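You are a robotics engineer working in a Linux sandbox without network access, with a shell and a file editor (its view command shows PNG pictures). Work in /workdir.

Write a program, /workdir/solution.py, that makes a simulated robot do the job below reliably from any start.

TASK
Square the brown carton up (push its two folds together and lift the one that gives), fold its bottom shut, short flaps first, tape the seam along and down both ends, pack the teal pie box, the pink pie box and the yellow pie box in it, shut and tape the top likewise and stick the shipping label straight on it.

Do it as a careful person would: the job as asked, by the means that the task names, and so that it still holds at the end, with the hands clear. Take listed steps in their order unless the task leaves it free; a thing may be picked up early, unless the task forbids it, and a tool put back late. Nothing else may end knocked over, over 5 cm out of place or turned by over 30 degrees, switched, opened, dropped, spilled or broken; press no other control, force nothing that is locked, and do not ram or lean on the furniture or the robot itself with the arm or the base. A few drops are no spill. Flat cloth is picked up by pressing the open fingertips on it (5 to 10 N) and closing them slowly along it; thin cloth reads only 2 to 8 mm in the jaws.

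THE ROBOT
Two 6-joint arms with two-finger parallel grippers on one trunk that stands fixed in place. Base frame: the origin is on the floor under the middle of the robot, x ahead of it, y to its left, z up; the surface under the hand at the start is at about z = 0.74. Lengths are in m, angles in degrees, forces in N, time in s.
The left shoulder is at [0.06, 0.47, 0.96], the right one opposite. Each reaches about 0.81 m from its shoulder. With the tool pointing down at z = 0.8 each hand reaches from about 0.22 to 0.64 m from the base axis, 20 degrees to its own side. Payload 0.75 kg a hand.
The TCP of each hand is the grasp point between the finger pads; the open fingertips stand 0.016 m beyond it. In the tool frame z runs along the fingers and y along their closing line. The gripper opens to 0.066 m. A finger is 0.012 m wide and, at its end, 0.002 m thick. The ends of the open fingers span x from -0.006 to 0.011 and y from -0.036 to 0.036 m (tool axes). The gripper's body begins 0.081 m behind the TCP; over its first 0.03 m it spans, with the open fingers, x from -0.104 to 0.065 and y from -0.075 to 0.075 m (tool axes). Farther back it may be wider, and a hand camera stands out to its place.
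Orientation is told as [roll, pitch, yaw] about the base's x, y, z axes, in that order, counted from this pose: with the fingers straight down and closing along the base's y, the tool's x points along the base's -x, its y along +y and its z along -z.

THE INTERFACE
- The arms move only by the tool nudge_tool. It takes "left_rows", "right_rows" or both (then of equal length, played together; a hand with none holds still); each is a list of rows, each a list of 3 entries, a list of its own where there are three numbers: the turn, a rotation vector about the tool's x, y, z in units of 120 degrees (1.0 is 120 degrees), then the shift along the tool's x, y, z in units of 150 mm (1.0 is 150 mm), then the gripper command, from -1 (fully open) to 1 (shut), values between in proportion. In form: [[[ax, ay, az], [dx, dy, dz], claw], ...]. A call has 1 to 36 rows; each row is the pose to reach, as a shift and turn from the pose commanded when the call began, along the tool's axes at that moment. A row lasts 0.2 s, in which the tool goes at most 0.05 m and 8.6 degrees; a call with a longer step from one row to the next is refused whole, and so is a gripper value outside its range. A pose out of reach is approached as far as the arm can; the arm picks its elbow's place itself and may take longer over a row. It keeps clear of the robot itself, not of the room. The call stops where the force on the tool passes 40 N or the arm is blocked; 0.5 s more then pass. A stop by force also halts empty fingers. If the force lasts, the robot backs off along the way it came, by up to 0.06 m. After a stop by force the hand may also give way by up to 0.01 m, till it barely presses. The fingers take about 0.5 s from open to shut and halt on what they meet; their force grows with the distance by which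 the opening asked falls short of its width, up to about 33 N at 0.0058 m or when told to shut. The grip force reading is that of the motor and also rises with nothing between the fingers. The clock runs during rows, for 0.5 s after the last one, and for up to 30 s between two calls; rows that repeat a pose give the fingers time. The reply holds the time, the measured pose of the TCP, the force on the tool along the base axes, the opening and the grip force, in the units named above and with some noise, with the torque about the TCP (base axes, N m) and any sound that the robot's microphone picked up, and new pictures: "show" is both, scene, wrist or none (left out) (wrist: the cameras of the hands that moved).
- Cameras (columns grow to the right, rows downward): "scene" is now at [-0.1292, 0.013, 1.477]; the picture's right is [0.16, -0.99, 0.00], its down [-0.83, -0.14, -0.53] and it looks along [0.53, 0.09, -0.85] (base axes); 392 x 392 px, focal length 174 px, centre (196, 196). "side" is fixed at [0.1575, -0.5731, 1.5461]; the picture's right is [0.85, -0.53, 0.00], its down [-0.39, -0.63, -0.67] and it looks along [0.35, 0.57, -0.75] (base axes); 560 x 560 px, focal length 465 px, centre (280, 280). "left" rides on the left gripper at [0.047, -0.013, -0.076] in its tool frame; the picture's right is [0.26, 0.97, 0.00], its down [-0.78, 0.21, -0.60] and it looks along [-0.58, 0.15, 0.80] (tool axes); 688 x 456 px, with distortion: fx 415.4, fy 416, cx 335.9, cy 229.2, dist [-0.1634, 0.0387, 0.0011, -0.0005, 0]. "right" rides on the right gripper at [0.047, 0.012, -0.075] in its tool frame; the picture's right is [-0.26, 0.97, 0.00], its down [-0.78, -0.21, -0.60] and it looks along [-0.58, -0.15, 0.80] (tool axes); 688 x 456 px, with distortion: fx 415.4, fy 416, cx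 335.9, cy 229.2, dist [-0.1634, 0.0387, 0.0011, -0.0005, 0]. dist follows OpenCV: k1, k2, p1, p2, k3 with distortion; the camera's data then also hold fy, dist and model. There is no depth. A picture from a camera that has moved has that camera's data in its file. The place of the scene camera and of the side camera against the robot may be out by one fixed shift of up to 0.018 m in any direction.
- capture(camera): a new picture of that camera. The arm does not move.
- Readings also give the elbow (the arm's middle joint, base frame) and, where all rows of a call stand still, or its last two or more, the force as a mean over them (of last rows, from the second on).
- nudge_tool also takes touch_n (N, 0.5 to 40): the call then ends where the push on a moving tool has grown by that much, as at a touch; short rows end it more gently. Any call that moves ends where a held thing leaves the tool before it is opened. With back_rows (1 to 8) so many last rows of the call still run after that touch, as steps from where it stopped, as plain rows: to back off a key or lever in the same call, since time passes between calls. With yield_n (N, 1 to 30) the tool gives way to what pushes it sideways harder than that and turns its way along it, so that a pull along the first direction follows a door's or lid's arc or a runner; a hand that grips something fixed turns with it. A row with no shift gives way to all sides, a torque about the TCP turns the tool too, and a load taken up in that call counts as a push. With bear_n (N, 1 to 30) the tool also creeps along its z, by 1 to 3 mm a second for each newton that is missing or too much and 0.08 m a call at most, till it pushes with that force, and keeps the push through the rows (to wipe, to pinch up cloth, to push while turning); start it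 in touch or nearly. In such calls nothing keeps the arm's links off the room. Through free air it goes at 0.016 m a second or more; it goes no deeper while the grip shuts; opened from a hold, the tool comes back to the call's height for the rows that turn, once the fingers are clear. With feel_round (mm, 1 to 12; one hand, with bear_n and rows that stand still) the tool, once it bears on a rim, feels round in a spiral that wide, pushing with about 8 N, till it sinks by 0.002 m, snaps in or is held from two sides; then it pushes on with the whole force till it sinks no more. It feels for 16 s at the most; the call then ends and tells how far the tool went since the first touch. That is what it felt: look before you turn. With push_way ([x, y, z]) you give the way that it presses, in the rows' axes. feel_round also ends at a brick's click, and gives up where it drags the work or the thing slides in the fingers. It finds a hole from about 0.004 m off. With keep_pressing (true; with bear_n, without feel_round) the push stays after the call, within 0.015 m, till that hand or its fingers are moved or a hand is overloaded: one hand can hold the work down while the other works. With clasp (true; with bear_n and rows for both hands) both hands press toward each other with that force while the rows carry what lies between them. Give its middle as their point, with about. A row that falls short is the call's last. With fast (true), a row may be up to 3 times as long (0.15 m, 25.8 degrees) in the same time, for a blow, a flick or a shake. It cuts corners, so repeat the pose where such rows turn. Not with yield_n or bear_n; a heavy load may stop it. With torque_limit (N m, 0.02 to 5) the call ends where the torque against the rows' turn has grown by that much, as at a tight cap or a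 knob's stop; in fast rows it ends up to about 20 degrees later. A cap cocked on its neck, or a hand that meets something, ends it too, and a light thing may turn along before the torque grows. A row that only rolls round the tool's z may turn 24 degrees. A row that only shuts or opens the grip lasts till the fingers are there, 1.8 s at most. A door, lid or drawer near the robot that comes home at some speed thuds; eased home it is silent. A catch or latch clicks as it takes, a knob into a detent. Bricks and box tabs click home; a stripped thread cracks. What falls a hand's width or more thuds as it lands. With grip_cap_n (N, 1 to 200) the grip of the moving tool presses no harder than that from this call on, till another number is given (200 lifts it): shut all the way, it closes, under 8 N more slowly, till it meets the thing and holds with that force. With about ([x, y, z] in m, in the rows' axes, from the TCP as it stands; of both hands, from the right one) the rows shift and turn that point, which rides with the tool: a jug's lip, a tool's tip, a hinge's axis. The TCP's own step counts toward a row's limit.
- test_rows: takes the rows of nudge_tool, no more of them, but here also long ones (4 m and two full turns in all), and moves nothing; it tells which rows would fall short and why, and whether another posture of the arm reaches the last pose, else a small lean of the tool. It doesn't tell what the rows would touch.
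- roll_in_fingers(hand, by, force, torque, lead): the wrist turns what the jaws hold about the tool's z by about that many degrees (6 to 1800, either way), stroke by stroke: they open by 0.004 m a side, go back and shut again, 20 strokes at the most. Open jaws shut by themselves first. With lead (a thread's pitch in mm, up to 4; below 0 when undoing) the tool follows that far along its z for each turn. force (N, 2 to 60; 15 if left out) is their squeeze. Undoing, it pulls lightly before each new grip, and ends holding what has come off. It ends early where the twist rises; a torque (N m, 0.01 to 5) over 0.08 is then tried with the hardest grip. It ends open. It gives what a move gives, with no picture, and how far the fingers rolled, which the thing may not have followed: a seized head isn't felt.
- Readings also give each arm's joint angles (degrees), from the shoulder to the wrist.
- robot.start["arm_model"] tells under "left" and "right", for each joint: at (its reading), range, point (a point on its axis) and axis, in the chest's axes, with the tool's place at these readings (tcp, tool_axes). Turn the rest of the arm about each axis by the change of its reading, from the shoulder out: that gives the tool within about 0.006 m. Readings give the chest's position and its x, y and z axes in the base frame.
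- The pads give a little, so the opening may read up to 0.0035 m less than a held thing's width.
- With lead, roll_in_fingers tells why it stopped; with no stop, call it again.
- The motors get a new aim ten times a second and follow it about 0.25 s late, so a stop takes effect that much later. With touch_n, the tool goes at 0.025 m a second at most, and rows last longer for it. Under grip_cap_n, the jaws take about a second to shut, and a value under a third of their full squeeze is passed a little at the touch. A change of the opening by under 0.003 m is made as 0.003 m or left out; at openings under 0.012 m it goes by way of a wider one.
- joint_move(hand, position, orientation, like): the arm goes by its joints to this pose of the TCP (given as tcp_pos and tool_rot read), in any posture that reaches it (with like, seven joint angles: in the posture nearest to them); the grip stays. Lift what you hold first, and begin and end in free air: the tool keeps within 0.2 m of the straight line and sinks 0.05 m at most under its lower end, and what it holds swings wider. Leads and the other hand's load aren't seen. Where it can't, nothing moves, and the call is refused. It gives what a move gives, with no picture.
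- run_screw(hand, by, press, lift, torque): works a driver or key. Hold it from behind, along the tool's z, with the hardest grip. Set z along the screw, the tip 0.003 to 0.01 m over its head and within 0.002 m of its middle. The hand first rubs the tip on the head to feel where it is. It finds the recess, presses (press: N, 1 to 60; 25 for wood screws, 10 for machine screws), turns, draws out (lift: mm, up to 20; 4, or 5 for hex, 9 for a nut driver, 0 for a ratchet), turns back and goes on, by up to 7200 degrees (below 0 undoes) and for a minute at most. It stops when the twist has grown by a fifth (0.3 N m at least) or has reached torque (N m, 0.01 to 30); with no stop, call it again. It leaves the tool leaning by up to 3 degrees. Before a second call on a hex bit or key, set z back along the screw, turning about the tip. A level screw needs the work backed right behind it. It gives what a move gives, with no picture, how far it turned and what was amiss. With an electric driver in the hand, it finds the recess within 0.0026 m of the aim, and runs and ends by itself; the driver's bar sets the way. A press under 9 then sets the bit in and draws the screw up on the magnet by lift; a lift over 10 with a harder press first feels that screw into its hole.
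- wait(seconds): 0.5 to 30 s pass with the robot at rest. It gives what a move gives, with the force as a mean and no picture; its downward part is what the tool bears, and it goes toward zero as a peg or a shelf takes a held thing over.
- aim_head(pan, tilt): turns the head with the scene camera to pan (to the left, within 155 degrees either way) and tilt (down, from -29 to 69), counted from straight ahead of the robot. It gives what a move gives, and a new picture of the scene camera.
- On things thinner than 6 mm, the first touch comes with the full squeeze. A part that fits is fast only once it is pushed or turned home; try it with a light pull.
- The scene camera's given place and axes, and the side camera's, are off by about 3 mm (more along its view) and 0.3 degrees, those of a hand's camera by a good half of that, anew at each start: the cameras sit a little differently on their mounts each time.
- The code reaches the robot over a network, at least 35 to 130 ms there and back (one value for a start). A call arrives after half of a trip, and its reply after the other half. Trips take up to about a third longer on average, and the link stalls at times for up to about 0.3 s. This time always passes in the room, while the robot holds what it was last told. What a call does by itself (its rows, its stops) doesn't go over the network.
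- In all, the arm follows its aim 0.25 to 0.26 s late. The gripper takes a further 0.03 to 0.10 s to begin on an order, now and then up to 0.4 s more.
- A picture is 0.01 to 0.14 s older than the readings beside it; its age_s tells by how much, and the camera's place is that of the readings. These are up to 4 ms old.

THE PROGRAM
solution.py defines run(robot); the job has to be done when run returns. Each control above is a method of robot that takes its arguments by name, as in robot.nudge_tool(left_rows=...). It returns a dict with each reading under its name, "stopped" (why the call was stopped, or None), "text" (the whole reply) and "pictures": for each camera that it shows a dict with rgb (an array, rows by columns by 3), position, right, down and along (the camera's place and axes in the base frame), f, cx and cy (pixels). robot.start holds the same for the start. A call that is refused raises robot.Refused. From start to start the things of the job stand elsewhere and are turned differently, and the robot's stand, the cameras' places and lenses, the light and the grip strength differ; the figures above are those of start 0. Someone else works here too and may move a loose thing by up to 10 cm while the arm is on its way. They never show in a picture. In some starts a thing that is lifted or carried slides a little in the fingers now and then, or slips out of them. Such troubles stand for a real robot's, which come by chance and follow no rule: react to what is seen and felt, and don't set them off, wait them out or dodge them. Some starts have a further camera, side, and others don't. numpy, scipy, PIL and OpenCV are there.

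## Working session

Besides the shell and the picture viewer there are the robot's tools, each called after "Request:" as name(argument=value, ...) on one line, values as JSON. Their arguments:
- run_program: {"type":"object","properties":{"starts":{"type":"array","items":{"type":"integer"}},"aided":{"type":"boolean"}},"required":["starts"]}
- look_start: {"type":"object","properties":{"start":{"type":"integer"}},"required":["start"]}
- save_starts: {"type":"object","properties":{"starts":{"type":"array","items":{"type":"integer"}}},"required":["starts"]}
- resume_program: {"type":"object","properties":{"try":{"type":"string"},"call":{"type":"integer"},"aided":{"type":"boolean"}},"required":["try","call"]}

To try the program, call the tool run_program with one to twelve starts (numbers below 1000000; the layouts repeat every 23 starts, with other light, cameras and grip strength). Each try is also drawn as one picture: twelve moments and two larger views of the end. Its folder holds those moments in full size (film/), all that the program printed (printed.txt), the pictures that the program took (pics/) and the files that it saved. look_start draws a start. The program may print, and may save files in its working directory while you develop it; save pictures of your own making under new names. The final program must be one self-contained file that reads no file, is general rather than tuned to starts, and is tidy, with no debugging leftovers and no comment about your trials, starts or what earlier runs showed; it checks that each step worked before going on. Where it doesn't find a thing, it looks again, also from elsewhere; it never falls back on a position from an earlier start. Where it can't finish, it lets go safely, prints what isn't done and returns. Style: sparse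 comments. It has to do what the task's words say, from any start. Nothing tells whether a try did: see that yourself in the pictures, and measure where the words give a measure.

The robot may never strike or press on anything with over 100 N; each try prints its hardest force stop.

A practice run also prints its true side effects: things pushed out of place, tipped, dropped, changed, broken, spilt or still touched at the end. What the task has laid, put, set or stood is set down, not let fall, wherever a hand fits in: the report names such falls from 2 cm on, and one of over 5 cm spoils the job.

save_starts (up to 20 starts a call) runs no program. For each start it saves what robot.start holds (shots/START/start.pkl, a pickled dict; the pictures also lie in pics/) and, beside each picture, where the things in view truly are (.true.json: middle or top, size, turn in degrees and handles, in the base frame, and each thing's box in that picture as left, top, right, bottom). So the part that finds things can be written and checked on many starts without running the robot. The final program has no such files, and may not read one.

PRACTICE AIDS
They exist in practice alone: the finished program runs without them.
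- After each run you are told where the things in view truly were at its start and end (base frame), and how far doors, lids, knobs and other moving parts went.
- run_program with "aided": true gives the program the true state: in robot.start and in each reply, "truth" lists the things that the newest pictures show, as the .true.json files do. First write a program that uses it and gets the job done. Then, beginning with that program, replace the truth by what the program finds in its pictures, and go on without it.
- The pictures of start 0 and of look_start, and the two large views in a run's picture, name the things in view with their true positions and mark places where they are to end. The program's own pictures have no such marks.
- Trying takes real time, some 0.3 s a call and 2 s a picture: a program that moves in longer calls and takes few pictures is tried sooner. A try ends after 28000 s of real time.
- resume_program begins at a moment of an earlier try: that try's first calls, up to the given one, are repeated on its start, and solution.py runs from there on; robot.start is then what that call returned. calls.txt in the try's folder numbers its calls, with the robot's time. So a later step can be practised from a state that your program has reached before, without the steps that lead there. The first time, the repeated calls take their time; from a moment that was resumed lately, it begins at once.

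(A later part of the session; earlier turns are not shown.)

```bash
cd /workdir && cat src/k_pack.py src/l_label.py src/m_main.py; cat dev/m2.py dev/hooks.py dev/r.py b.sh lg.sh mv.sh
```

```text
# ---------------------------------------------------------------- turning back and packing

def clasp(x, y, z, line, turn, dip, gap=0.0, force=5.0):
    """Both open grippers astride opposite upright edges; line runs from the right hand to the left one."""
    spun = about(heading(line), turn)
    aims = []
    for side in (1, -1):
        out = heading(line) * side
        R = frame(-out * cos(dip) - spun[:, 2] * sin(dip), -spun @ heading(line + 90))
        corner = (-0.004 if R[:, 0] @ out > 0 else 0.006) * min(1, abs(dip) / 9)
        aims.append(tip(np.array([x, y, z]) + out * (0.105 + gap), R, 0.066, -out * force, x=corner))
    return tuple(aims)


def turn_back(bot):
    """Lifts the carton between both hands and turns it on to its taped bottom."""
    carton = bot.carton
    if not carton.inverted:
        return
    x, y, line = max(0.385, bot.edge + 0.075), -0.11, 100
    keys = [(carton.x, carton.y, TABLE + 0.088, carton.yaw - 28, 0, 33), (carton.x, carton.y, TABLE + 0.11, carton.yaw - 28, 0, 30),
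            (x, y, TABLE + 0.19, line, 0, 10), (x, y, TABLE + 0.19, line, -90, 0), (x, y, TABLE + 0.19, line, -180, -10),
            (x, y, TABLE + 0.11, line, -180, -35), (x, y, TABLE + 0.087, line, -180, -35)]
    paths = dict(zip(HANDS, zip(*sweep_of(clasp, keys, 0.01, 4))))

    def both(key, gap=0.0, force=0.0):
        return dict(zip(HANDS, clasp(*key, gap, force)))

    for name, aim in both(keys[0], 0.02).items():
        bot.travel(name, aim.up(0.13), paths[name])
    still_there(bot)
    bot.go(**both(keys[0], 0.02))
    bot.go(step=0.015, **both(keys[0], 0.006))
    bot.settle(*HANDS)
    bot.left.firm = bot.right.firm = True
    try:
        bot.go(hold=2, **both(keys[0], force=5))
        bot.follow(**paths)
        bot.go(hold=1, **both(keys[-1]))
    finally:
        bot.left.firm = bot.right.firm = False
    bot.carton = Standing(x, y, line - 32, 90, 0, 0, 0, 0, inverted=False)
    bot.go(**both(keys[-1], 0.05))
    bot.withdraw(0.11, left=ZERO, right=ZERO)
    look(bot, *HANDS, also=[carton])
    need(not bot.carton.inverted, 'the carton did not turn over')


def packing_place(bot):
    """Near the pie boxes, but with room for the hand that picks them."""
    nearest_pie = min(bot.pies[colour][1] for colour in PIES if colour not in bot.packed)
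    return max(0.345, bot.edge + 0.045), min(-0.04, nearest_pie - 0.162), 0


def open_for_packing(bot):
    """Turns the carton across, and bends its right long flap outward to make room for the gripper."""
    find_pies(bot)
    goal = packing_place(bot)
    for _ in range(3):
        bot.carton = bot.carton.facing(0)
        if near_to(bot.carton, goal, (0.012, 0.012, 7)):
            break
        slide(bot, goal, 1, -0.078, [(goal[0] + 0.01, min(goal[1], -0.1), 0)] if abs(bot.carton.yaw) > 15 else [])
        let_go(bot, 'right')
        look(bot, *HANDS)
    carton = bot.carton
    if carton.flaps[FAR] > -33:
        bend_flap(bot, -97, -50)
        need(bot.carton.flaps[FAR] <= -33, 'the flap did not stay open')


def bend_flap(bot, to, rest):
    """The left hand holds the near flap while the right one bends the far flap to an angle and back to its rest."""
    carton = bot.carton
    angles = [(carton.flaps[FAR],), (to,), (rest,)]
    path = sweep_of(lambda angle: flap_pinch(carton, 1, angle, -0.078), angles)
    pinch(bot, 'right', flap_pinch(carton, 1, carton.flaps[FAR], -0.078), path)
    pinch(bot, 'left', flap_pinch(carton, -1, carton.flaps[NEAR], 0.035, -15), check=False)
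    bot.follow(right=path, left=[bot.left.aim.pushing(-2 * Z)])
    bot.carton = carton.with_flaps(far=rest)
    for name in HANDS:
        let_go(bot, name)
    look(bot, *HANDS)


def pie_hold(centre, yaw, tilt=0.0, lean=7, w=0.0):
    """The jaws across a pie box, the camera toward yaw; tilt turns the box about its length."""
    axes = about(heading(yaw), tilt)
    return tip(centre + axes @ (0.003 * Z - 0.003 * heading(yaw)), axes @ leaning(lean, yaw + 180, True, -1), w)


def take_pie(bot, colour):
    for _ in range(3):
        place = bot.pies[colour]
        centre = np.r_[place[:2], PIE_LEVEL]

        def merit(yaw):
            aim = pie_hold(centre, yaw, w=0.066)
            free = clearance(bot.left.balls(bot.left.posture(aim)), bot.obstacles('table', *PIES))
            return min(free, 0.012) + 0.1 * min(bot.left.ease([aim]), 0.2) - abs(nearest(yaw, 90) - 90) / 1e5

        yaw = max((place[2], place[2] + 180), key=merit)
        aim = pie_hold(centre, yaw, w=0.066)
        bot.travel('left', aim.up(0.14).moved(0.05 * heading(yaw + 180)), [aim])
        closer = find(bot.view('left'), PIES[colour], place, 0.16, bot.carton.parts())
        if closer is None:
            find_pies(bot)
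            continue
        note_pie(bot, colour, closer)
        if norm(closer[:2] - place[:2]) < 0.02:
            break
    else:
        raise Trouble('the %s pie box was not seen from close by' % colour)
    aim = pie_hold(np.r_[closer[:2], PIE_LEVEL], nearest(closer[2], yaw, 180), w=0.066)
    bot.go(left=aim.up(0.03))
    bot.settle('left')
    bot.go(step=0.012, left=aim)
    bot.settle('left')
    bot.grip('left', 0, 5, grip_cap_n=6)
    need(0.042 < bot.left.width < 0.052, 'the fingers missed the %s pie box' % colour)
    del bot.things[colour]
    bot.left.carry(1.0, (pie_parts(closer)[0] - aim.p) @ aim.R)
    bot.go(step=0.012, left=bot.left.aim.up(0.04))
    bot.go(left=bot.left.aim.up(0.13))


def pack_pie(bot, colour):
    along, tilt, height = ((0.05, -18, 0.0335), (-0.05, 18, 0.0335), (0, 0, 0.0225))[len(bot.packed)]
    look(bot, 'right')
    take_pie(bot, colour)
    still_there(bot)
    carton = bot.carton

    def held(along, near, height, tilt, lean, w=0.0):
        centre = carton.at(along, -near) * [1, 1, 0] + Z * (TABLE + height)
        return pie_hold(centre, carton.yaw + 90, tilt, lean, w)

    way = [(0, 0.1, 0.215, 0, 18), (0, 0.005, 0.215, 0, 18), (0, -0.004, 0.19, 0, 16), (along, -0.005, 0.12, tilt, 7),
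           (along, -0.005, height + 0.02, tilt, 7)]
    bot.travel('left', held(*way[0]), [held(*key) for key in way])
    bot.follow(left=sweep_of(held, way[:4]))
    bot.settle('left')
    bot.go(step=0.02, left=held(*way[4]))
    bot.settle('left')
    bot.go(step=0.007, hold=1, left=held(along, -0.005, height, tilt, 7))
    need(bot.left.width > 0.042, 'the %s pie box slipped out of the fingers' % colour)
    bot.left.carry()
    bot.grip('left', 0.057)
    bot.packed.append(colour)
    bot.follow(left=sweep_of(lambda *key: held(*key, 0.057), way[::-1]))


def pack_pies(bot):
    for colour in PIES:
        if colour not in bot.packed:
            pack_pie(bot, colour)


def ready_top(bot):
    """Bends the opened flap back, and turns the carton to where it is shut."""
    carton = bot.carton.facing(0)
    if min(carton.flaps[FAR], carton.flaps[NEAR]) < -25:
        look(bot, *HANDS)
        bot.carton = bot.carton.facing(0)
        bend_flap(bot, 22, -3)
    bot.carton = bot.carton.facing(WORK[2] - 180)
    if not near_to(bot.carton, (*WORK[:2], WORK[2] - 180), (0.03, 0.03, 12)):
        slide(bot, (*WORK[:2], WORK[2] - 180), 1, 0, [(bot.carton.x + 0.015, -0.1, bot.carton.yaw)])
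        let_go(bot, 'right')
        look(bot, *HANDS)
    bring_to_work(bot)


# ---------------------------------------------------------------- the label

LABEL_OFF = 0.037


def stick_label(bot):
    """Lifts the label by its free end, lays it along the far flap, other end first, and dabs it down."""
    carton = bot.carton = bot.carton.facing(WORK[2])
    find_label(bot)

    def taking(into, height=0.0, w=0.0):
        edge = np.r_[bot.label[:2], LABEL_LEVEL]
        return tip(edge + heading(bot.label[2]) * into + Z * height, leaning(70, bot.label[2]), w)

    def laying(along, height, w=0.0):
        return tip(carton.at(along, LABEL_OFF, height), leaning(62, carton.yaw + 180), w)

    def dabbing(along, height=0.004, down=0.0):
        return tip(carton.at(along, LABEL_OFF, height), leaning(35, carton.yaw, True), 0.04, -down * Z)

    def dab(along):
        bot.go(right=dabbing(along, 0.022))
        bot.touch(right=dabbing(along, down=4))
        bot.go(right=dabbing(along, 0.022))

    bot.travel('left', taking(-0.05, 0.06, 0.03), [taking(0), laying(0.05, 0.05), laying(0.05, 0.01)])
    bot.go(left=taking(-0.03, 0, 0.03))
    bot.settle('left')
    bot.view('left')
    bot.go(step=0.01, left=taking(0.014, 0, 0.03))
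    bot.settle('left')
    bot.grip('left', 0, 3, grip_cap_n=200)
    bot.follow(left=sweep_of(taking, [(0.014, 0), (0.016, 0.015), (0.014, 0.04), (0.005, 0.08), (-0.02, 0.12)], 0.008))
    bot.left.carry(0, box((-0.038, 0.038), (-0.035, 0.035), (0, 0.115)))
    bot.travel('left', laying(0.03, 0.12))
    bot.left.carry()
    still_there(bot)
    keys = [(0.022, 0.09), (0.024, 0.068), (0.034, 0.045), (0.041, 0.025), (0.043, 0.009)]
    bot.go(left=laying(*keys[0]))
    bot.settle('left')
    bot.follow(left=sweep_of(laying, keys, 0.006))
    bot.travel('right', dabbing(-0.04, 0.1))
    for along in (-0.04, -0.015):
        dab(along)
    bot.go(hold=1, left=laying(0.043, 0.011, 0.006))
    bot.go(step=0.008, left=laying(0.085, 0.012, 0.006))
    bot.go(left=laying(0.15, 0.08, 0.03))
    for along in (0.015, 0.042):
        dab(along)
    bot.go(right=dabbing(0, 0.1))
    look(bot, *HANDS)


# ---------------------------------------------------------------- the job

def retreat(bot):
    """Lets go and lifts the hands off the work."""
    for name, hand in bot.hands.items():
        hand.carry()
        if bot.room(hand, hand.q) > 0.03 and not hand.F.any():
            continue
        free = hand.now.opened(min(0.066, max(hand.w, hand.width + 0.012)))
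        for aim in (free, free.back(0.05), free.back(0.05).up(0.08)):
            with suppress(Trouble):
                bot.go(step=0.015, hold=1, **{name: aim})


def attempt(bot, steps, tries=5):
    """Runs the steps, which skip what is already done; after trouble it looks afresh and starts over."""
    for count in range(tries):
        try:
            if count and bot.gun is not None:
                look(bot, *HANDS)
            for step in steps:
                step(bot)
            return True
        except Trouble as trouble:
            print('Trouble: %s.' % trouble)
            retreat(bot)
    return False


def phases():
    return {'find the things': [calibrate, find_things],
            'square the carton up, shut and tape its bottom':
                [square_up, turn_over, fold_bottom_shorts, bring_to_work, shut_and_tape],
            'stand the carton on its bottom': [turn_back],
            'pack the pie boxes': [open_for_packing, pack_pies],
            'shut and tape the top': [ready_top, fold_top_shorts, bring_to_work, shut_and_tape],
            'stick the label on': [stick_label]}


def work(bot, undone):
    for what, steps in list(undone.items()):
        if not attempt(bot, steps):
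            break
        del undone[what]
    for name in HANDS:
        with suppress(Trouble):
            bot.travel(name, AWAY[name])
    print('Not done: %s.' % '; '.join(undone) if undone else 'The carton is packed, taped and labelled.')


def run(robot):
    work(Bot(robot), phases())
NAMES = 'calibrate find_things square_up turn_over fold_bottom_shorts bring_to_work shut_and_tape turn_back open_for_packing pack_pies ready_top fold_top_shorts stick_label'.split()
class Stop(BaseException): pass
LASTSTAGE = [None]; TROUBLES = [0, 99]; SKIP = [0]
def _wrap(name, f):
    def wrapped(bot):
        n = name.replace('fold_', '').replace('_and_', '_') + ('2' if len(bot.packed) == 3 and name in ('bring_to_work', 'shut_and_tape') else ''); TAG[0] = n; c = NC[0]
        f(bot)
        if NC[0] > c: keep(bot, n)
        if n == LASTSTAGE[0]: raise Stop
    return wrapped
for _n in NAMES: globals()[_n] = _wrap(_n, globals()[_n])
_retreat = retreat
def retreat(bot):
    import sys; e = sys.exc_info()[1]
    log('TROUBLE', TAG[0], str(e)[:110], [f.lineno for f in traceback.extract_tb(e.__traceback__) if f.lineno > 1050 and f.name not in ('attempt', 'wrapped')]); TROUBLES[0] += 1
    if not DRY:
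        for c in ('scene', 'side'):
            try: bot.robot.capture(camera=c)
            except Exception: pass
    if DRY or TROUBLES[0] >= TROUBLES[1]: raise Stop
    _retreat(bot)
def stages(bot, phase=0, last=None, troubles=4, skip=0):
    LASTSTAGE[0] = last; TROUBLES[1] = troubles; P = dict(list(phases().items())[phase:]); k = next(iter(P)); P[k] = P[k][skip:]
    try: work(bot, P)
    except Stop: pass
    except Exception: log(traceback.format_exc())

# ======================= DEV HOOKS =======================
import pickle, time, glob, os, traceback
np.set_printoptions(precision=4, suppress=True, linewidth=200)
DRY = globals().get('DRY', False)
_LOG = open('log.txt', 'w'); _CALLS = open('moves.txt', 'w')
FRESH = set(); QUIET = [0]; SCORES = []; LASTFIT = [None]; NC = [0]; LAST = [None]; TRUTH = {}; T0 = time.time(); TAG = ['start']
def log(*a): print('c%d' % NC[0], *a, file=_LOG, flush=True)
class Spy:
    def __init__(s, r): s.r = r; s.start = r.start; s.Refused = r.Refused
    def __getattr__(s, k):
        def f(**a):
            try: rep = getattr(s.r, k)(**a)
            except s.r.Refused as e: NC[0] += 1; log('REFUSED', k, e); raise
            NC[0] += 1; LAST[0] = rep
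            if k == 'nudge_tool' and TAG[0] != 'calibrate' and not DRY: print(NC[0], [f.lineno for f in traceback.extract_stack()[-7:-1] if f.name not in ('call', 'send', 'run', 'follow', 'go')], *['%s %s F%s w%.4f q%s' % (h[0], rep[h + '_tcp_pos'], rep[h + '_wrist_force'], rep[h + '_width'], ','.join('%.0f' % x for x in np.delete(rep[h + '_joint angles'], 2))) for h in HANDS if h + '_rows' in a], file=_CALLS, flush=True)
            if rep.get('stopped'): log('STOP', rep['stopped'])
            extra = [l for l in rep['text'].split('\n') if l and not l.startswith(('left', 'right', 'chest', 'head', 't:', 'pictures', 'stop'))]
            if extra and k != 'capture': log('  TEXT', [e[:150] for e in extra])
            if k == 'capture':
                T = {}
                for t in rep.get('truth', []): T.setdefault(t['name'].replace('brown carton', 'C').strip(), []).append(t)
                TRUTH.update(T); FRESH.update(T); s.seen = T
            return rep
        return f
_snap = Bot.snap
def snap(self, name):
    v = _snap(self, name)
    if not DRY:
        os.makedirs('v', exist_ok=True); d = dict(v.__dict__); d['rgb'] = cv2.imencode('.png', v.rgb)[1]; d.pop('hidden')
        pickle.dump(dict(view=d, truth=self.robot.seen, white=self.white, carton=self.carton and self.carton.values), open('v/%04d_%s_%s.pkl' % (NC[0], TAG[0], name), 'wb'))
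    return v
Bot.snap = snap
def pack_state(o):
    if isinstance(o, (Hand, Arm, Lying, Standing, View)) or type(o).__name__ in ('Grip',): return ('@', type(o).__name__, pack_state(o.__dict__))
    if isinstance(o, dict): return {k: pack_state(v) for k, v in o.items()}
    return o
def unpack_state(o):
    if isinstance(o, tuple) and len(o) == 3 and isinstance(o[0], str) and o[0] == '@':
        c = globals()[o[1]]; x = c.__new__(c); x.__dict__.update(unpack_state(o[2])); return x
    if isinstance(o, dict): return {k: unpack_state(v) for k, v in o.items()}
    return o
def keep(bot, name):
    log('KEEP', name, 'real %.0f' % (time.time() - T0))
    pickle.dump((NC[0], pack_state({k: v for k, v in bot.__dict__.items() if k not in ('robot', 'left', 'right')})), open(name + '.state', 'wb'))
def restore(robot, run, name):
    n, d = pickle.load(open(glob.glob('/workdir/runs/%s*/%s.state' % (run, name))[0], 'rb')); NC[0] = n
    bot = Bot.__new__(Bot); bot.__dict__.update(unpack_state(d)); bot.left, bot.right = bot.hands['left'], bot.hands['right']; bot.robot = robot
    return bot
_fit = fit
def fit(shape, guess, spread, views, *a, **k):
    t = time.time(); f = _fit(shape, guess, spread, views, *a, **k)
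    LASTFIT[0] = f
    QUIET[0] or log('  FIT', ''.join(v.name[0] for v in views), f.values[:8].round(4), 'sd', f.doubt[:8].round(4) if len(guess) < 9 else '', 'm%.2f n %d %.1fs' % (f.match, f.count, time.time() - t)); return f
def true_carton(bot):
    """(x, y, yaw, corner, flaps) as the truth has it, in the terms of bot.carton."""
    T = {k[1:].strip(): v[0] for k, v in TRUTH.items() if k[0] == 'C' and k in FRESH}
    walls = [T[k]['now'] for k in ('left wall', 'right wall') if k in T] or [180 - T[k]['now'] for k in ('back wall',) if k in T]
    if not walls: return None
    th = np.mean(walls); e = np.array([-cos(th), sin(th), 0]); A, B = [], []
    M = {'': -0.0765 * e, 'back wall': 0.0765 * e, 'left wall': X * 0.1067, 'right wall': -X * 0.1067}
    for k, m in M.items():
        if k in T: A.append(m); B.append(T[k]['centre'])
        for end, sg in (('top', 1), ('bottom', -1)):
            f = (k.split()[0] if k else 'front') + ' %s flap' % end
            if f in T:
                an = T[f]['now']; lg = k in ('', 'back wall'); n = unit(m * Y) if lg else np.sign(m[0]) * np.array([sin(th), cos(th), 0])
                A.append(m + Z * sg * ((0.0505 if lg else 0.0465) + 0.038 * cos(an)) - n * 0.038 * sin(an)); B.append(T[f]['centre'])
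    if len(A) < 4: return None
    A, B = np.array(A), np.array(B); R = Rotation.align_vectors(B - B.mean(0), A - A.mean(0))[0].as_matrix(); c = B.mean(0) - R @ A.mean(0)
    fl = lambda w, end: T.get('%s %s flap' % (w, end), {}).get('now', np.nan)
    if abs(R[2, 2]) < 0.9: p = c + R @ M['']; return np.r_[p[:2], nearest(bearing(-R[:, 0]), -90), th, R[2, 1]]
    end = 'bottom' if R[2, 2] < 0 else 'top'; inv = R[2, 2] < 0
    s = Standing(*c[:2], bearing(R[:, 0]), th if inv else 180 - th, *[fl(w, end) for w in (('back', 'front') if inv else ('front', 'back')) + ('left', 'right')], inverted=inv)
    return np.r_[s.facing(bot.carton.yaw).values, abs(R[2, 2])]
def short(v): return None if v is None else ' '.join('%.0f' % (x * (1000 if i < 2 else 1)) if abs(x) > 1 or i < 2 or x == 0 else '%.2f' % x for i, x in enumerate(v))
_look = look; _refit = refit; _misfit = misfit; _find = find; _touch = Bot.touch; _need = need
def refit(views, guess):
    QUIET[0] = 1; s, c = _refit(views, guess); QUIET[0] = 0; SCORES.append('%.2f' % s); return s, c
def look(bot, *n, **k):
    SCORES.clear(); FRESH.clear(); old = bot.carton.values
    try: return _look(bot, *n, **k)
    finally: log('look', TAG[0], 's' + ','.join(SCORES), '| exp', short(old), '| got', short(bot.carton.values), '| true', DRY or short(true_carton(bot)))
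_vacated = vacated
def vacated(*a):
    m = _vacated(*a); m > 0.008 and log('  vacated %.3f' % m); return m
def find(view, kind, *a):
    QUIET[0] = 1; r = _find(view, kind, *a); QUIET[0] = 0; t = None
    if kind is GUN and 'red tape gun' in FRESH: e = TRUTH['red tape gun'][0]; t = np.r_[(e['centre'] + about(Z, e['yaw']) @ [.1425, -.05, 0])[:2], e['yaw']]
    if kind is LABEL and 'shipping label' in FRESH: e = TRUTH['shipping label'][0]; t = np.r_[(e['centre'] - heading(e['yaw'] + 90) * 0.057)[:2], e['yaw'] + 90]
    if 'pie' in kind.name and 'pie box' in FRESH and r is not None: e = min(TRUTH['pie box'], key=lambda e: norm(r[:2] - e['centre'][:2])); t = np.r_[e['centre'][:2], nearest(e['yaw'], r[2], 180)]
    log('find', kind.name, short(r), 'm%.2f' % LASTFIT[0].match, '| err', None if t is None or r is None else short(r - t)); return r
def touch(self, *a, **k):
    r = _touch(self, *a, **k); log('  touch', {n[0]: round(float(o @ unit(k[n].F)) * 1e3, 1) for n, o in zip(k, r)}); return r
Bot.touch = touch
def run(robot): stages(Bot(Spy(robot)))
#!/bin/sh
# b.sh MAIN [dry starts...] : dev build
cd /workdir; m=$1; shift; cat src/*.py dev/hooks.py dev/m2.py $m > solution.py; python3 -m py_compile solution.py && [ -n "$1" ] && python3 dev/dry2.py "$@" 2>&1 | tail -60; true
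#!/bin/sh
# lg.sh RUN[_startS] [regex] [tail] [width]
case $1 in *_*) D=/workdir/runs/$1;; *) D=$(ls -d /workdir/runs/$1*);; esac
for d in $D; do echo "== ${d##*/}"; grep -E "${2:-.}" $d/log.txt | grep -v -E "^c[0-9]+ +(fit|KEEP|misfit 0.0)" | sed 's/  */ /g; s/\[ /[/g; s/ 1.00$//; s/ | exp[^|]*|/ |/; s/ -\?0\.[0-9][0-9] / 0 /g; s/ -\?0\.[0-9][0-9] / 0 /g; s/stopped in row/row/; s/; the commanded.*now[a-z ]*//' | tail -${3:-30} | cut -c1-${4:-170}; done
#!/bin/sh
# mv.sh RUN from to : compact moves
python3 - "$@" <<'P'
import sys,re,glob
d=glob.glob('/workdir/runs/%s*'%sys.argv[1])[0]; a,b=int(sys.argv[2]),int(sys.argv[3])
for l in open(d+'/moves.txt'):
    n=int(l.split()[0])
    if a<=n<=b:
        ln=re.findall(r'\d+',l[l.index('['):l.index(']')]); r=l[l.index(']')+1:]
        r=re.sub(r'F\[(.*?)\]',lambda m:'F'+','.join('%.0f'%float(x) for x in m[1].split(',')),r); r=re.sub(r'\[(.*?)\]',lambda m:','.join('%.0f'%(1e3*float(x)) for x in m[1].split(',')),r); r=re.sub(r'w0\.0(\d\d)(\d)',lambda m:'w%d'%round(int(m[1]+m[2])/10),r)
        if len(sys.argv)<5: r=re.sub(r' q\S+','',r)
        print(n,'L'+([x for x in ln if int(x)>1050] or ln or ['?'])[-1],r.strip())
P
```

```bash
cd /workdir && cat dev/dryhooks.py dev/dry2.py dry.sh dev/lib.py dev/ed.py
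```

```text
import traceback
BOT=[None]; WORST={}
_init=Bot.__init__
def __init__(s,r): _init(s,r); BOT[0]=s
Bot.__init__=__init__
View.balance=lambda s,w:None
def table_white(v): return 1
def table_edge(v): return LAY['edge']
def fit(shape,guess,spread,*a,**k): return Fit(np.array(guess,float),np.array(spread)*0.1,1.0,200)
def misfit(*a): return 0
vacated=misfit
def scan_flaps(v,c): return c
def find(view,kind,*a):
    if kind is FLAT: t=TT['brown carton'][0]; return np.r_[t['centre'][:2],t['yaw']]
    if kind is GUN: return LAY['gun']
    if kind is LABEL: t=TT['shipping label'][0]; return np.r_[np.array(t['centre'][:2])-heading(t['yaw']+90)[:2]*0.057,t['yaw']+90]
    P=sorted(TT['pie box'],key=lambda t:norm(t['centre'][:2]-LAY['pies']['teal'][:2])); t=P[list(PIES.values()).index(kind)]; return np.r_[t['centre'][:2],t['yaw']%180]
def dry_width(h):
    if h.w: return h.w
    n=[f.name for f in traceback.extract_stack()]
    return 0.022 if 'take_gun' in n or h.weight>1.5 else 0.047 if 'pack_pie' in n else 0.0023
def touch(s,depth=0,**aims):
    s.go(**aims); return [ZERO]*len(aims)
Bot.touch=touch
def dry_text(): return ''
def _where():
    fs=[f for f in traceback.extract_stack() if f.filename=='solution.py']; tr=any(f.name=='travel' for f in fs)
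    fs=[f for f in fs if f.name not in('go','follow','swing','jump','settle','grip','attempt','wrapped','travel','face','touch','withdraw','pinch','let_go','play','dab','_short')]
    if fs[-1].name=='run' and len(fs)>1: fs.pop()
    return ('T/' if tr else '')+'%s:%d%s'%(fs[-1].name[:9],fs[-1].lineno,'b' if TAG[0].endswith('2') else '')
def _check(bot,paths):
    w=_where(); n=max(map(len,paths.values())); first=True
    def bad(k,v,lim):
        if v<lim: WORST.setdefault(w,{})[k]=min(WORST.get(w,{}).get(k,9),v)
    for i in sorted({*range(0,n,2),n-1}):
        B={}
        for name,h in bot.hands.items():
            q,wd,_=paths[name][min(i,len(paths[name])-1)] if name in paths else (h.q,None,0); old=h.w; h.w=old if wd is None else wd; ld=h.load; h.load=ld[:0]; B[name]=h.balls(q); h.w=old; h.load=ld
            if name not in paths: continue
            bad(name[0]+'lim%d'%(h.arm.room(q).argmin()+1),h.arm.room(q).min(),0.08); bad(name[0]+'sing',abs(q[4]),0.1)
            for k,t in bot.things.items(): bad(name[0]+':'+k,clearance(B[name],t),-0.006 if k=='table' else 0.004)
            if bot.carton and w.startswith('T/') and i: bad(name[0]+':carton',clearance(B[name],bot.carton.parts()),0.008)
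        (a,r),(b,s)=B.values(); bad('arms',(np.linalg.norm(a[::2,None]-b[::2],axis=-1)-r[::2,None]-s[::2]).min(),0.02)
_run=Mover.run; _jump=Mover.jump
def _r(s,paths,**o): _check(s,paths); _run(s,paths,**o)
def _j(s,h,q):
    ok=WORST.copy(); _check(s,{h.name:[(v,None,0) for v in np.linspace(h.q,q,16)]}); WORST.get(_where(),{}).pop(h.name[0]+'sing',0); _jump(s,h,q)
Mover.run=_r; Mover.jump=_j
def dry_report(): return [k+' '+' '.join('%s %.0f'%(a,b*1e3) for a,b in v.items()) for k,v in WORST.items() if v]

def _short(h,aims):
    w=_where()
    for a in aims:
        d=norm(h.arm.pose(h.arm.solve(a.p,a.R,h.q)[0])[0]-a.p)
        if d>0.0015: WORST.setdefault(w,{})[h.name[0]+'short']=max(WORST.get(w,{}).get(h.name[0]+'short',0),d)
_follow=Mover.follow; _travel=Bot.travel
def follow(s,options=None,**paths):
    for n,p in paths.items(): _short(s.hands[n],p)
    _follow(s,options,**paths)
def travel(s,name,aim,then=()): _short(s.hands[name],[aim]); _travel(s,name,aim,then)
Mover.follow=follow; Bot.travel=travel
# dry run of solution.py with an ideal robot and perception that returns what is expected
import pickle,sys,os,numpy as np,traceback,time
sys.path.insert(0,'/workdir/dev'); from truths import truths
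src=open('/workdir/solution.py').read(); D='/tmp/dry'+(sys.argv[1:] or ['0'])[0]; os.makedirs(D,exist_ok=True); os.chdir(D)
LAY=pickle.load(open('/workdir/dev/layouts.pkl','rb'))
def one(s):
    st=pickle.load(open('/workdir/shots/%d/start.pkl'%s,'rb')); G={'DRY':True}; exec(compile(src,'solution.py','exec'),G); T=truths(s); B=[]; out=[]
    G.update(LAY=LAY[s],TT=T,OUT=out); exec(open('/workdir/dev/dryhooks.py').read(),G)
    class Fake:
        class Refused(Exception): pass
        def __init__(f): f.start=st; f.d=dict(st,text='',stopped=None)
        def move(f,**k):
            d=f.d=dict(f.d)
            for h,b in G['BOT'][0].hands.items():
                q=b.q-b.offset; p,R=b.arm.pose(q); d[h+'_tcp_pos']=p.tolist(); d[h+'_tool_rot']=G['to_rpy'](R).tolist(); d[h+'_joint angles']=np.degrees(np.insert(q,2,0)).tolist(); d[h+'_width']=G['dry_width'](b)
            d['text']=G['dry_text'](); return d
        nudge_tool=joint_move=wait=move
        def capture(f,camera): return st
        def aim_head(f,pan,tilt): return f.d
    t=time.time(); G['run'](Fake()); L=open('log.txt').read().split('\n')
    print(s,'c%d'%G['NC'][0],' | '.join(G['dry_report']()+[l[:200] for l in L if 'TROUBLE' in l or 'NOTE' in l]))
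    if any('Traceback' in l for l in L): print('\n'.join(L[-9:])); sys.exit()
for s in sys.argv[1:] or range(23): one(int(s))
#!/bin/sh
cd /workdir; (python3 dev/dry2.py $(seq 0 2 22) > /tmp/d0.txt 2>&1 & python3 dev/dry2.py $(seq 1 2 22) > /tmp/d1.txt 2>&1; wait); cat /tmp/d0.txt /tmp/d1.txt | python3 dev/agg.py
import sys,glob,pickle,os,time
sys.path.insert(0,'/workdir/dev'); from truths import truths
for _f in sorted(glob.glob('/workdir/src/*.py')): exec(compile(open(_f).read(),_f,'exec'))
np.set_printoptions(precision=4,suppress=True,linewidth=200)
def shot(s):
    st=pickle.load(open('/workdir/shots/%d/start.pkl'%s,'rb')); hs=[Hand(h,st) for h in HANDS]; v=View('scene',st['pictures']['scene'])
    sp=[h.spheres() for h in hs]; v.balance(table_white([v]),np.concatenate([a for a,_ in sp]),np.concatenate([r for _,r in sp])); return st,v
def draw(v,parts=None,tint=BROWN,k=1,span=None,crop=None,gain=1.2):
    im=np.clip(v.rgb[...,::-1]*gain,0,255).astype(np.uint8); im[v.hidden>0.5,0]=120
    im=cv2.resize(im,None,fx=k,fy=k,interpolation=cv2.INTER_CUBIC); P=lambda p:tuple(int(round(((c+0.5)*k-0.5)*16)) for c in p)
    if parts is not None and v.depth(np.concatenate(parts)).min()>0.02:
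        sp,n=v.outline(parts)
        if len(sp):
            px=v.pixel(spot_points(np.concatenate(parts),sp)); m,g,o=v.edges(px,n,span or v.blur*1.5,tint)
            for a,b,c,d in zip(px,m,g,o):
                cv2.circle(im,P(a),20,(0,255,0) if c else (0,0,255) if d else (255,255,0),-1,cv2.LINE_AA,4)
                if c: cv2.line(im,P(a),P(b),(255,0,255),1,cv2.LINE_AA,4)
    if crop is not None:
        c=v.pixel(crop[0]); x,y=int(c[0]*k),int(c[1]*k); w,h=crop[1]; im=cv2.copyMakeBorder(im,h,h,w,w,0)[y+h//2:y+h//2+h,x+w//2:x+w//2+w]
    return im
def sheet(I,cols,f='/tmp/m.png',names=None):
    h=max(i.shape[0] for i in I); w=max(i.shape[1] for i in I); I=[cv2.copyMakeBorder(i,0,h-i.shape[0],0,w-i.shape[1],0) for i in I]
    for i,n in zip(I,names or []): cv2.putText(i,str(n),(3,14),0,.5,(0,255,255))
    I+=[I[0]*0]*(-len(I)%cols); cv2.imwrite(f,np.vstack([np.hstack(I[k:k+cols]) for k in range(0,len(I),cols)]))

def load(run,pat=''):
    V=[]
    for f in sorted(glob.glob('/workdir/runs/%s/v/*%s*.pkl'%(run,pat))):
        d=pickle.load(open(f,'rb')); v=View.__new__(View); v.__dict__.update(d['view']); v.rgb=cv2.imdecode(v.rgb,1); v.hidden=np.zeros(v.rgb.shape[:2],np.float32); v.truth=d['truth']; v.file=os.path.basename(f); v.carton=d['carton']; v.white=d['white']
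        if not hasattr(v,'arms'):
            b=state(run,'cal'); v.arms=[]
            if v.name in HANDS: h=b.hands[v.name]; h.reading=v.reading; b.place(v); v.arms=h.bodies()
        if v.name in v.white: v.balance(v.white[v.name])
        V.append(v)
    return V
def unpack_state(o):
    if isinstance(o, tuple) and len(o) == 3 and isinstance(o[0], str) and o[0] == '@':
        c = globals()[o[1]]; x = c.__new__(c); x.__dict__.update(unpack_state(o[2])); return x
    if isinstance(o, dict): return {k: unpack_state(v) for k, v in o.items()}
    return o
def state(run,name):
    n,d=pickle.load(open('/workdir/runs/%s/%s.state'%(run,name),'rb')); bot=Bot.__new__(Bot); bot.__dict__.update(unpack_state(d)); bot.left,bot.right=bot.hands['left'],bot.hands['right']; return bot
def resid(v,parts,tint=BROWN,span=3):
    sp,n=v.outline(parts); px=v.pixel(spot_points(np.concatenate(parts),sp)); m,g,o=v.edges(px,n,span,tint); r=((m-px)*n).sum(1); return r[g],g.sum(),(g|o).sum()
import sys
def sub(f,a,b,n=1):
    p='/workdir/'+(f if '/' in f else 'src/'+f); s=open(p).read()
    if s.count(a)!=n: print('!!',f,s.count(a),a[:70]); return
    open(p,'w').write(s.replace(a,b))
def defn(f,name,new):
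    """replace a top-level or method def/class by name"""
    import re
    p='/workdir/'+(f if '/' in f else 'src/'+f); L=open(p).read().split('\n')
    I=[i for i,l in enumerate(L) if re.match(r'\s{0,4}(def|class) %s\b'%name,l)]
    if len(I)>1: I=[i for i in I if not L[i].startswith(' ')] or I
    if len(I)!=1: print('!!',f,name,len(I)); return
    i=I[0]; ind=len(L[i])-len(L[i].lstrip()); j=i+1
    while j<len(L) and (not L[j].strip() or len(L[j])-len(L[j].lstrip())>ind): j+=1
    while not L[j-1].strip(): j-=1
    if not new:
        while j<len(L)-1 and not L[j].strip(): j+=1
    open(p,'w').write('\n'.join(L[:i]+(new.strip('\n').split('\n') if new else [])+L[j:]))
```

```bash
cd /workdir && ./lg.sh 072_start22 'look|TROUBLE|vacated|find|touch|heard' 60 200; ls runs/072_start22; grep KEEP runs/072_start22/log.txt
```

```text
== 072_start22
c130 look square_up s0.81 | got 478 -143 -90 76 | true 478 -144 -90 76
c145 look turn_over s0.72,0.72 | got 407 -128 90 75 0 -1 0 0 | true 409 -130 89 75 0 0 -0 -0
c171 look bottom_shorts s0.81 | got 400 -136 90 88 0 0 66 0 | true 400 -137 90 87 0 0 67 -0
c192 look bottom_shorts s0.82 | got 402 -132 92 89 0 -1 67 41 | true 404 -136 91 89 0 -0 64 50
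c206 look bring_to_work s0.76,0.78 | got 401 -118 150 87 0 0 67 59 | true 400 -119 149 87 0 -1 64 50
c229 look shut_tape s0.80 | got 402 -118 148 88 92 1 89 89 | true 403 -118 147 87 90 -1 90 90
c243 look shut_tape s0.80 | got 402 -116 147 88 91 89 90 90 | true 402 -119 147 87 90 90 90 90
c245 find tape gun 643 -517 0 m0.76 | err None
c264 touch {'r': 5.9}
c265 TEXT ['heard: rip, rip']
c272 TEXT ['heard: rip']
c272 touch {'r': 3.3}
c273 TEXT ['heard: rip']
c274 TEXT ['heard: rip, rip, rip, rip']
c278 TEXT ['heard: rip, rip']
c281 TEXT ['heard: rip, rip, rip']
c287 TEXT ['heard: rip']
c287 touch {'r': 12.2}
c288 TEXT ['heard: rip']
c290 TEXT ['heard: snap']
c308 look shut_tape s0.78 | got 409 -123 149 87 88 84 90 90 | true 409 -124 149 87 90 90 90 90
c328 look turn_back s0.80 | got 384 -113 68 93 2 0 2 0 | true 385 -113 68 93 1 0 0 -0
c330 find teal pie box 432 119 0 m0.48 | err 2 -6 0.83
c330 find pink pie box 431 207 0 m0.79 | err 1 2 0.60
c330 find yellow pie box 431 288 0 m0.66 | err 1 3 0.29
c343 look open_for_packing s0.71 | got 350 -45 0 93 2 1 1 0 | true 351 -46 -1 93 2 0 0 -0
c365 look open_for_packing s0.70 | got 349 -44 -2 92 -46 2 1 0 | true 351 -46 -2 93 -46 1 0 -0
c368 look pack_pies s0.60,0.69 | got 348 -43 -1 92 -46 2 1 -78 | true 351 -46 -2 93 -46 1 0 -0
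c370 find teal pie box 432 127 0 m0.71 | err 2 2 0.34
c383 TROUBLE pack_pies a hand met something on its way [1948, 1936]
c396 look pack_pies s0.57,0.57,0.23,0.06,0.46,-0.17,-0.28,-0.25 | got 347 -45 -1 92 -46 2 1 -80 | true 350 -47 -2 93 -46 1 0 -0
c398 find teal pie box None m0.00 | err None
c398 find pink pie box 432 207 0 m0.81 | err 2 2 0.57
c398 find yellow pie box 431 287 0 m0.62 | err 1 2 0.24
c400 find teal pie box None m0.00 | err None
c402 find teal pie box None m0.00 | err None
c404 find teal pie box None m0.00 | err None
c406 find teal pie box None m0.00 | err None
c408 find teal pie box None m0.00 | err None
c408 TROUBLE open_for_packing the teal pie box was not found [1849, 1160]
c415 look open_for_packing s0.55,0.55,0.28,0.56,0.04,0.44,-0.51,-0.24,-0.26 | got 348 -45 -1 92 -46 2 1 0 | true 350 -47 -2 93 -46 1 0 -0
c417 find teal pie box None m0.00 | err None
c417 find pink pie box 432 207 0 m0.78 | err 2 2 0.62
c417 find yellow pie box 431 287 0 m0.66 | err 1 2 0.14
c419 find teal pie box None m0.00 | err None
c421 find teal pie box None m0.00 | err None
c423 find teal pie box None m0.00 | err None
c425 find teal pie box None m0.00 | err None
c427 find teal pie box None m0.00 | err None
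c427 TROUBLE open_for_packing the teal pie box was not found [1849, 1160]
c434 look open_for_packing s0.57,0.57,0.27,0.07,0.45,-0.15,-0.27,-0.26 | got 349 -45 -1 92 -46 3 1 0 | true 350 -47 -2 93 -46 1 0 -0
c436 find teal pie box None m0.00 | err None
c436 find pink pie box 431 207 0 m0.84 | err 1 2 0.59
c436 find yellow pie box 431 288 0 m0.55 | err 1 3 0.07
c438 find teal pie box None m0.00 | err None
c440 find teal pie box None m0.00 | err None
c442 find teal pie box None m0.00 | err None
c444 find teal pie box None m0.00 | err None
c446 find teal pie box None m0.00 | err None
c446 TROUBLE open_for_packing the teal pie box was not found [1849, 1160]
bottom_shorts.state
bring_to_work.state
calibrate.state
calls.txt
film
film.png
find_things.state
log.txt
moves.txt
open_for_packing.state
pics
printed.txt
shut_tape.state
solution.py
square_up.state
turn_back.state
turn_over.state
v
c51 KEEP calibrate real 86
c57 KEEP find_things real 100
c130 KEEP square_up real 241
c145 KEEP turn_over real 270
c192 KEEP bottom_shorts real 382
c206 KEEP bring_to_work real 404
c308 KEEP shut_tape real 747
c328 KEEP turn_back real 805
c365 KEEP open_for_packing real 882
```

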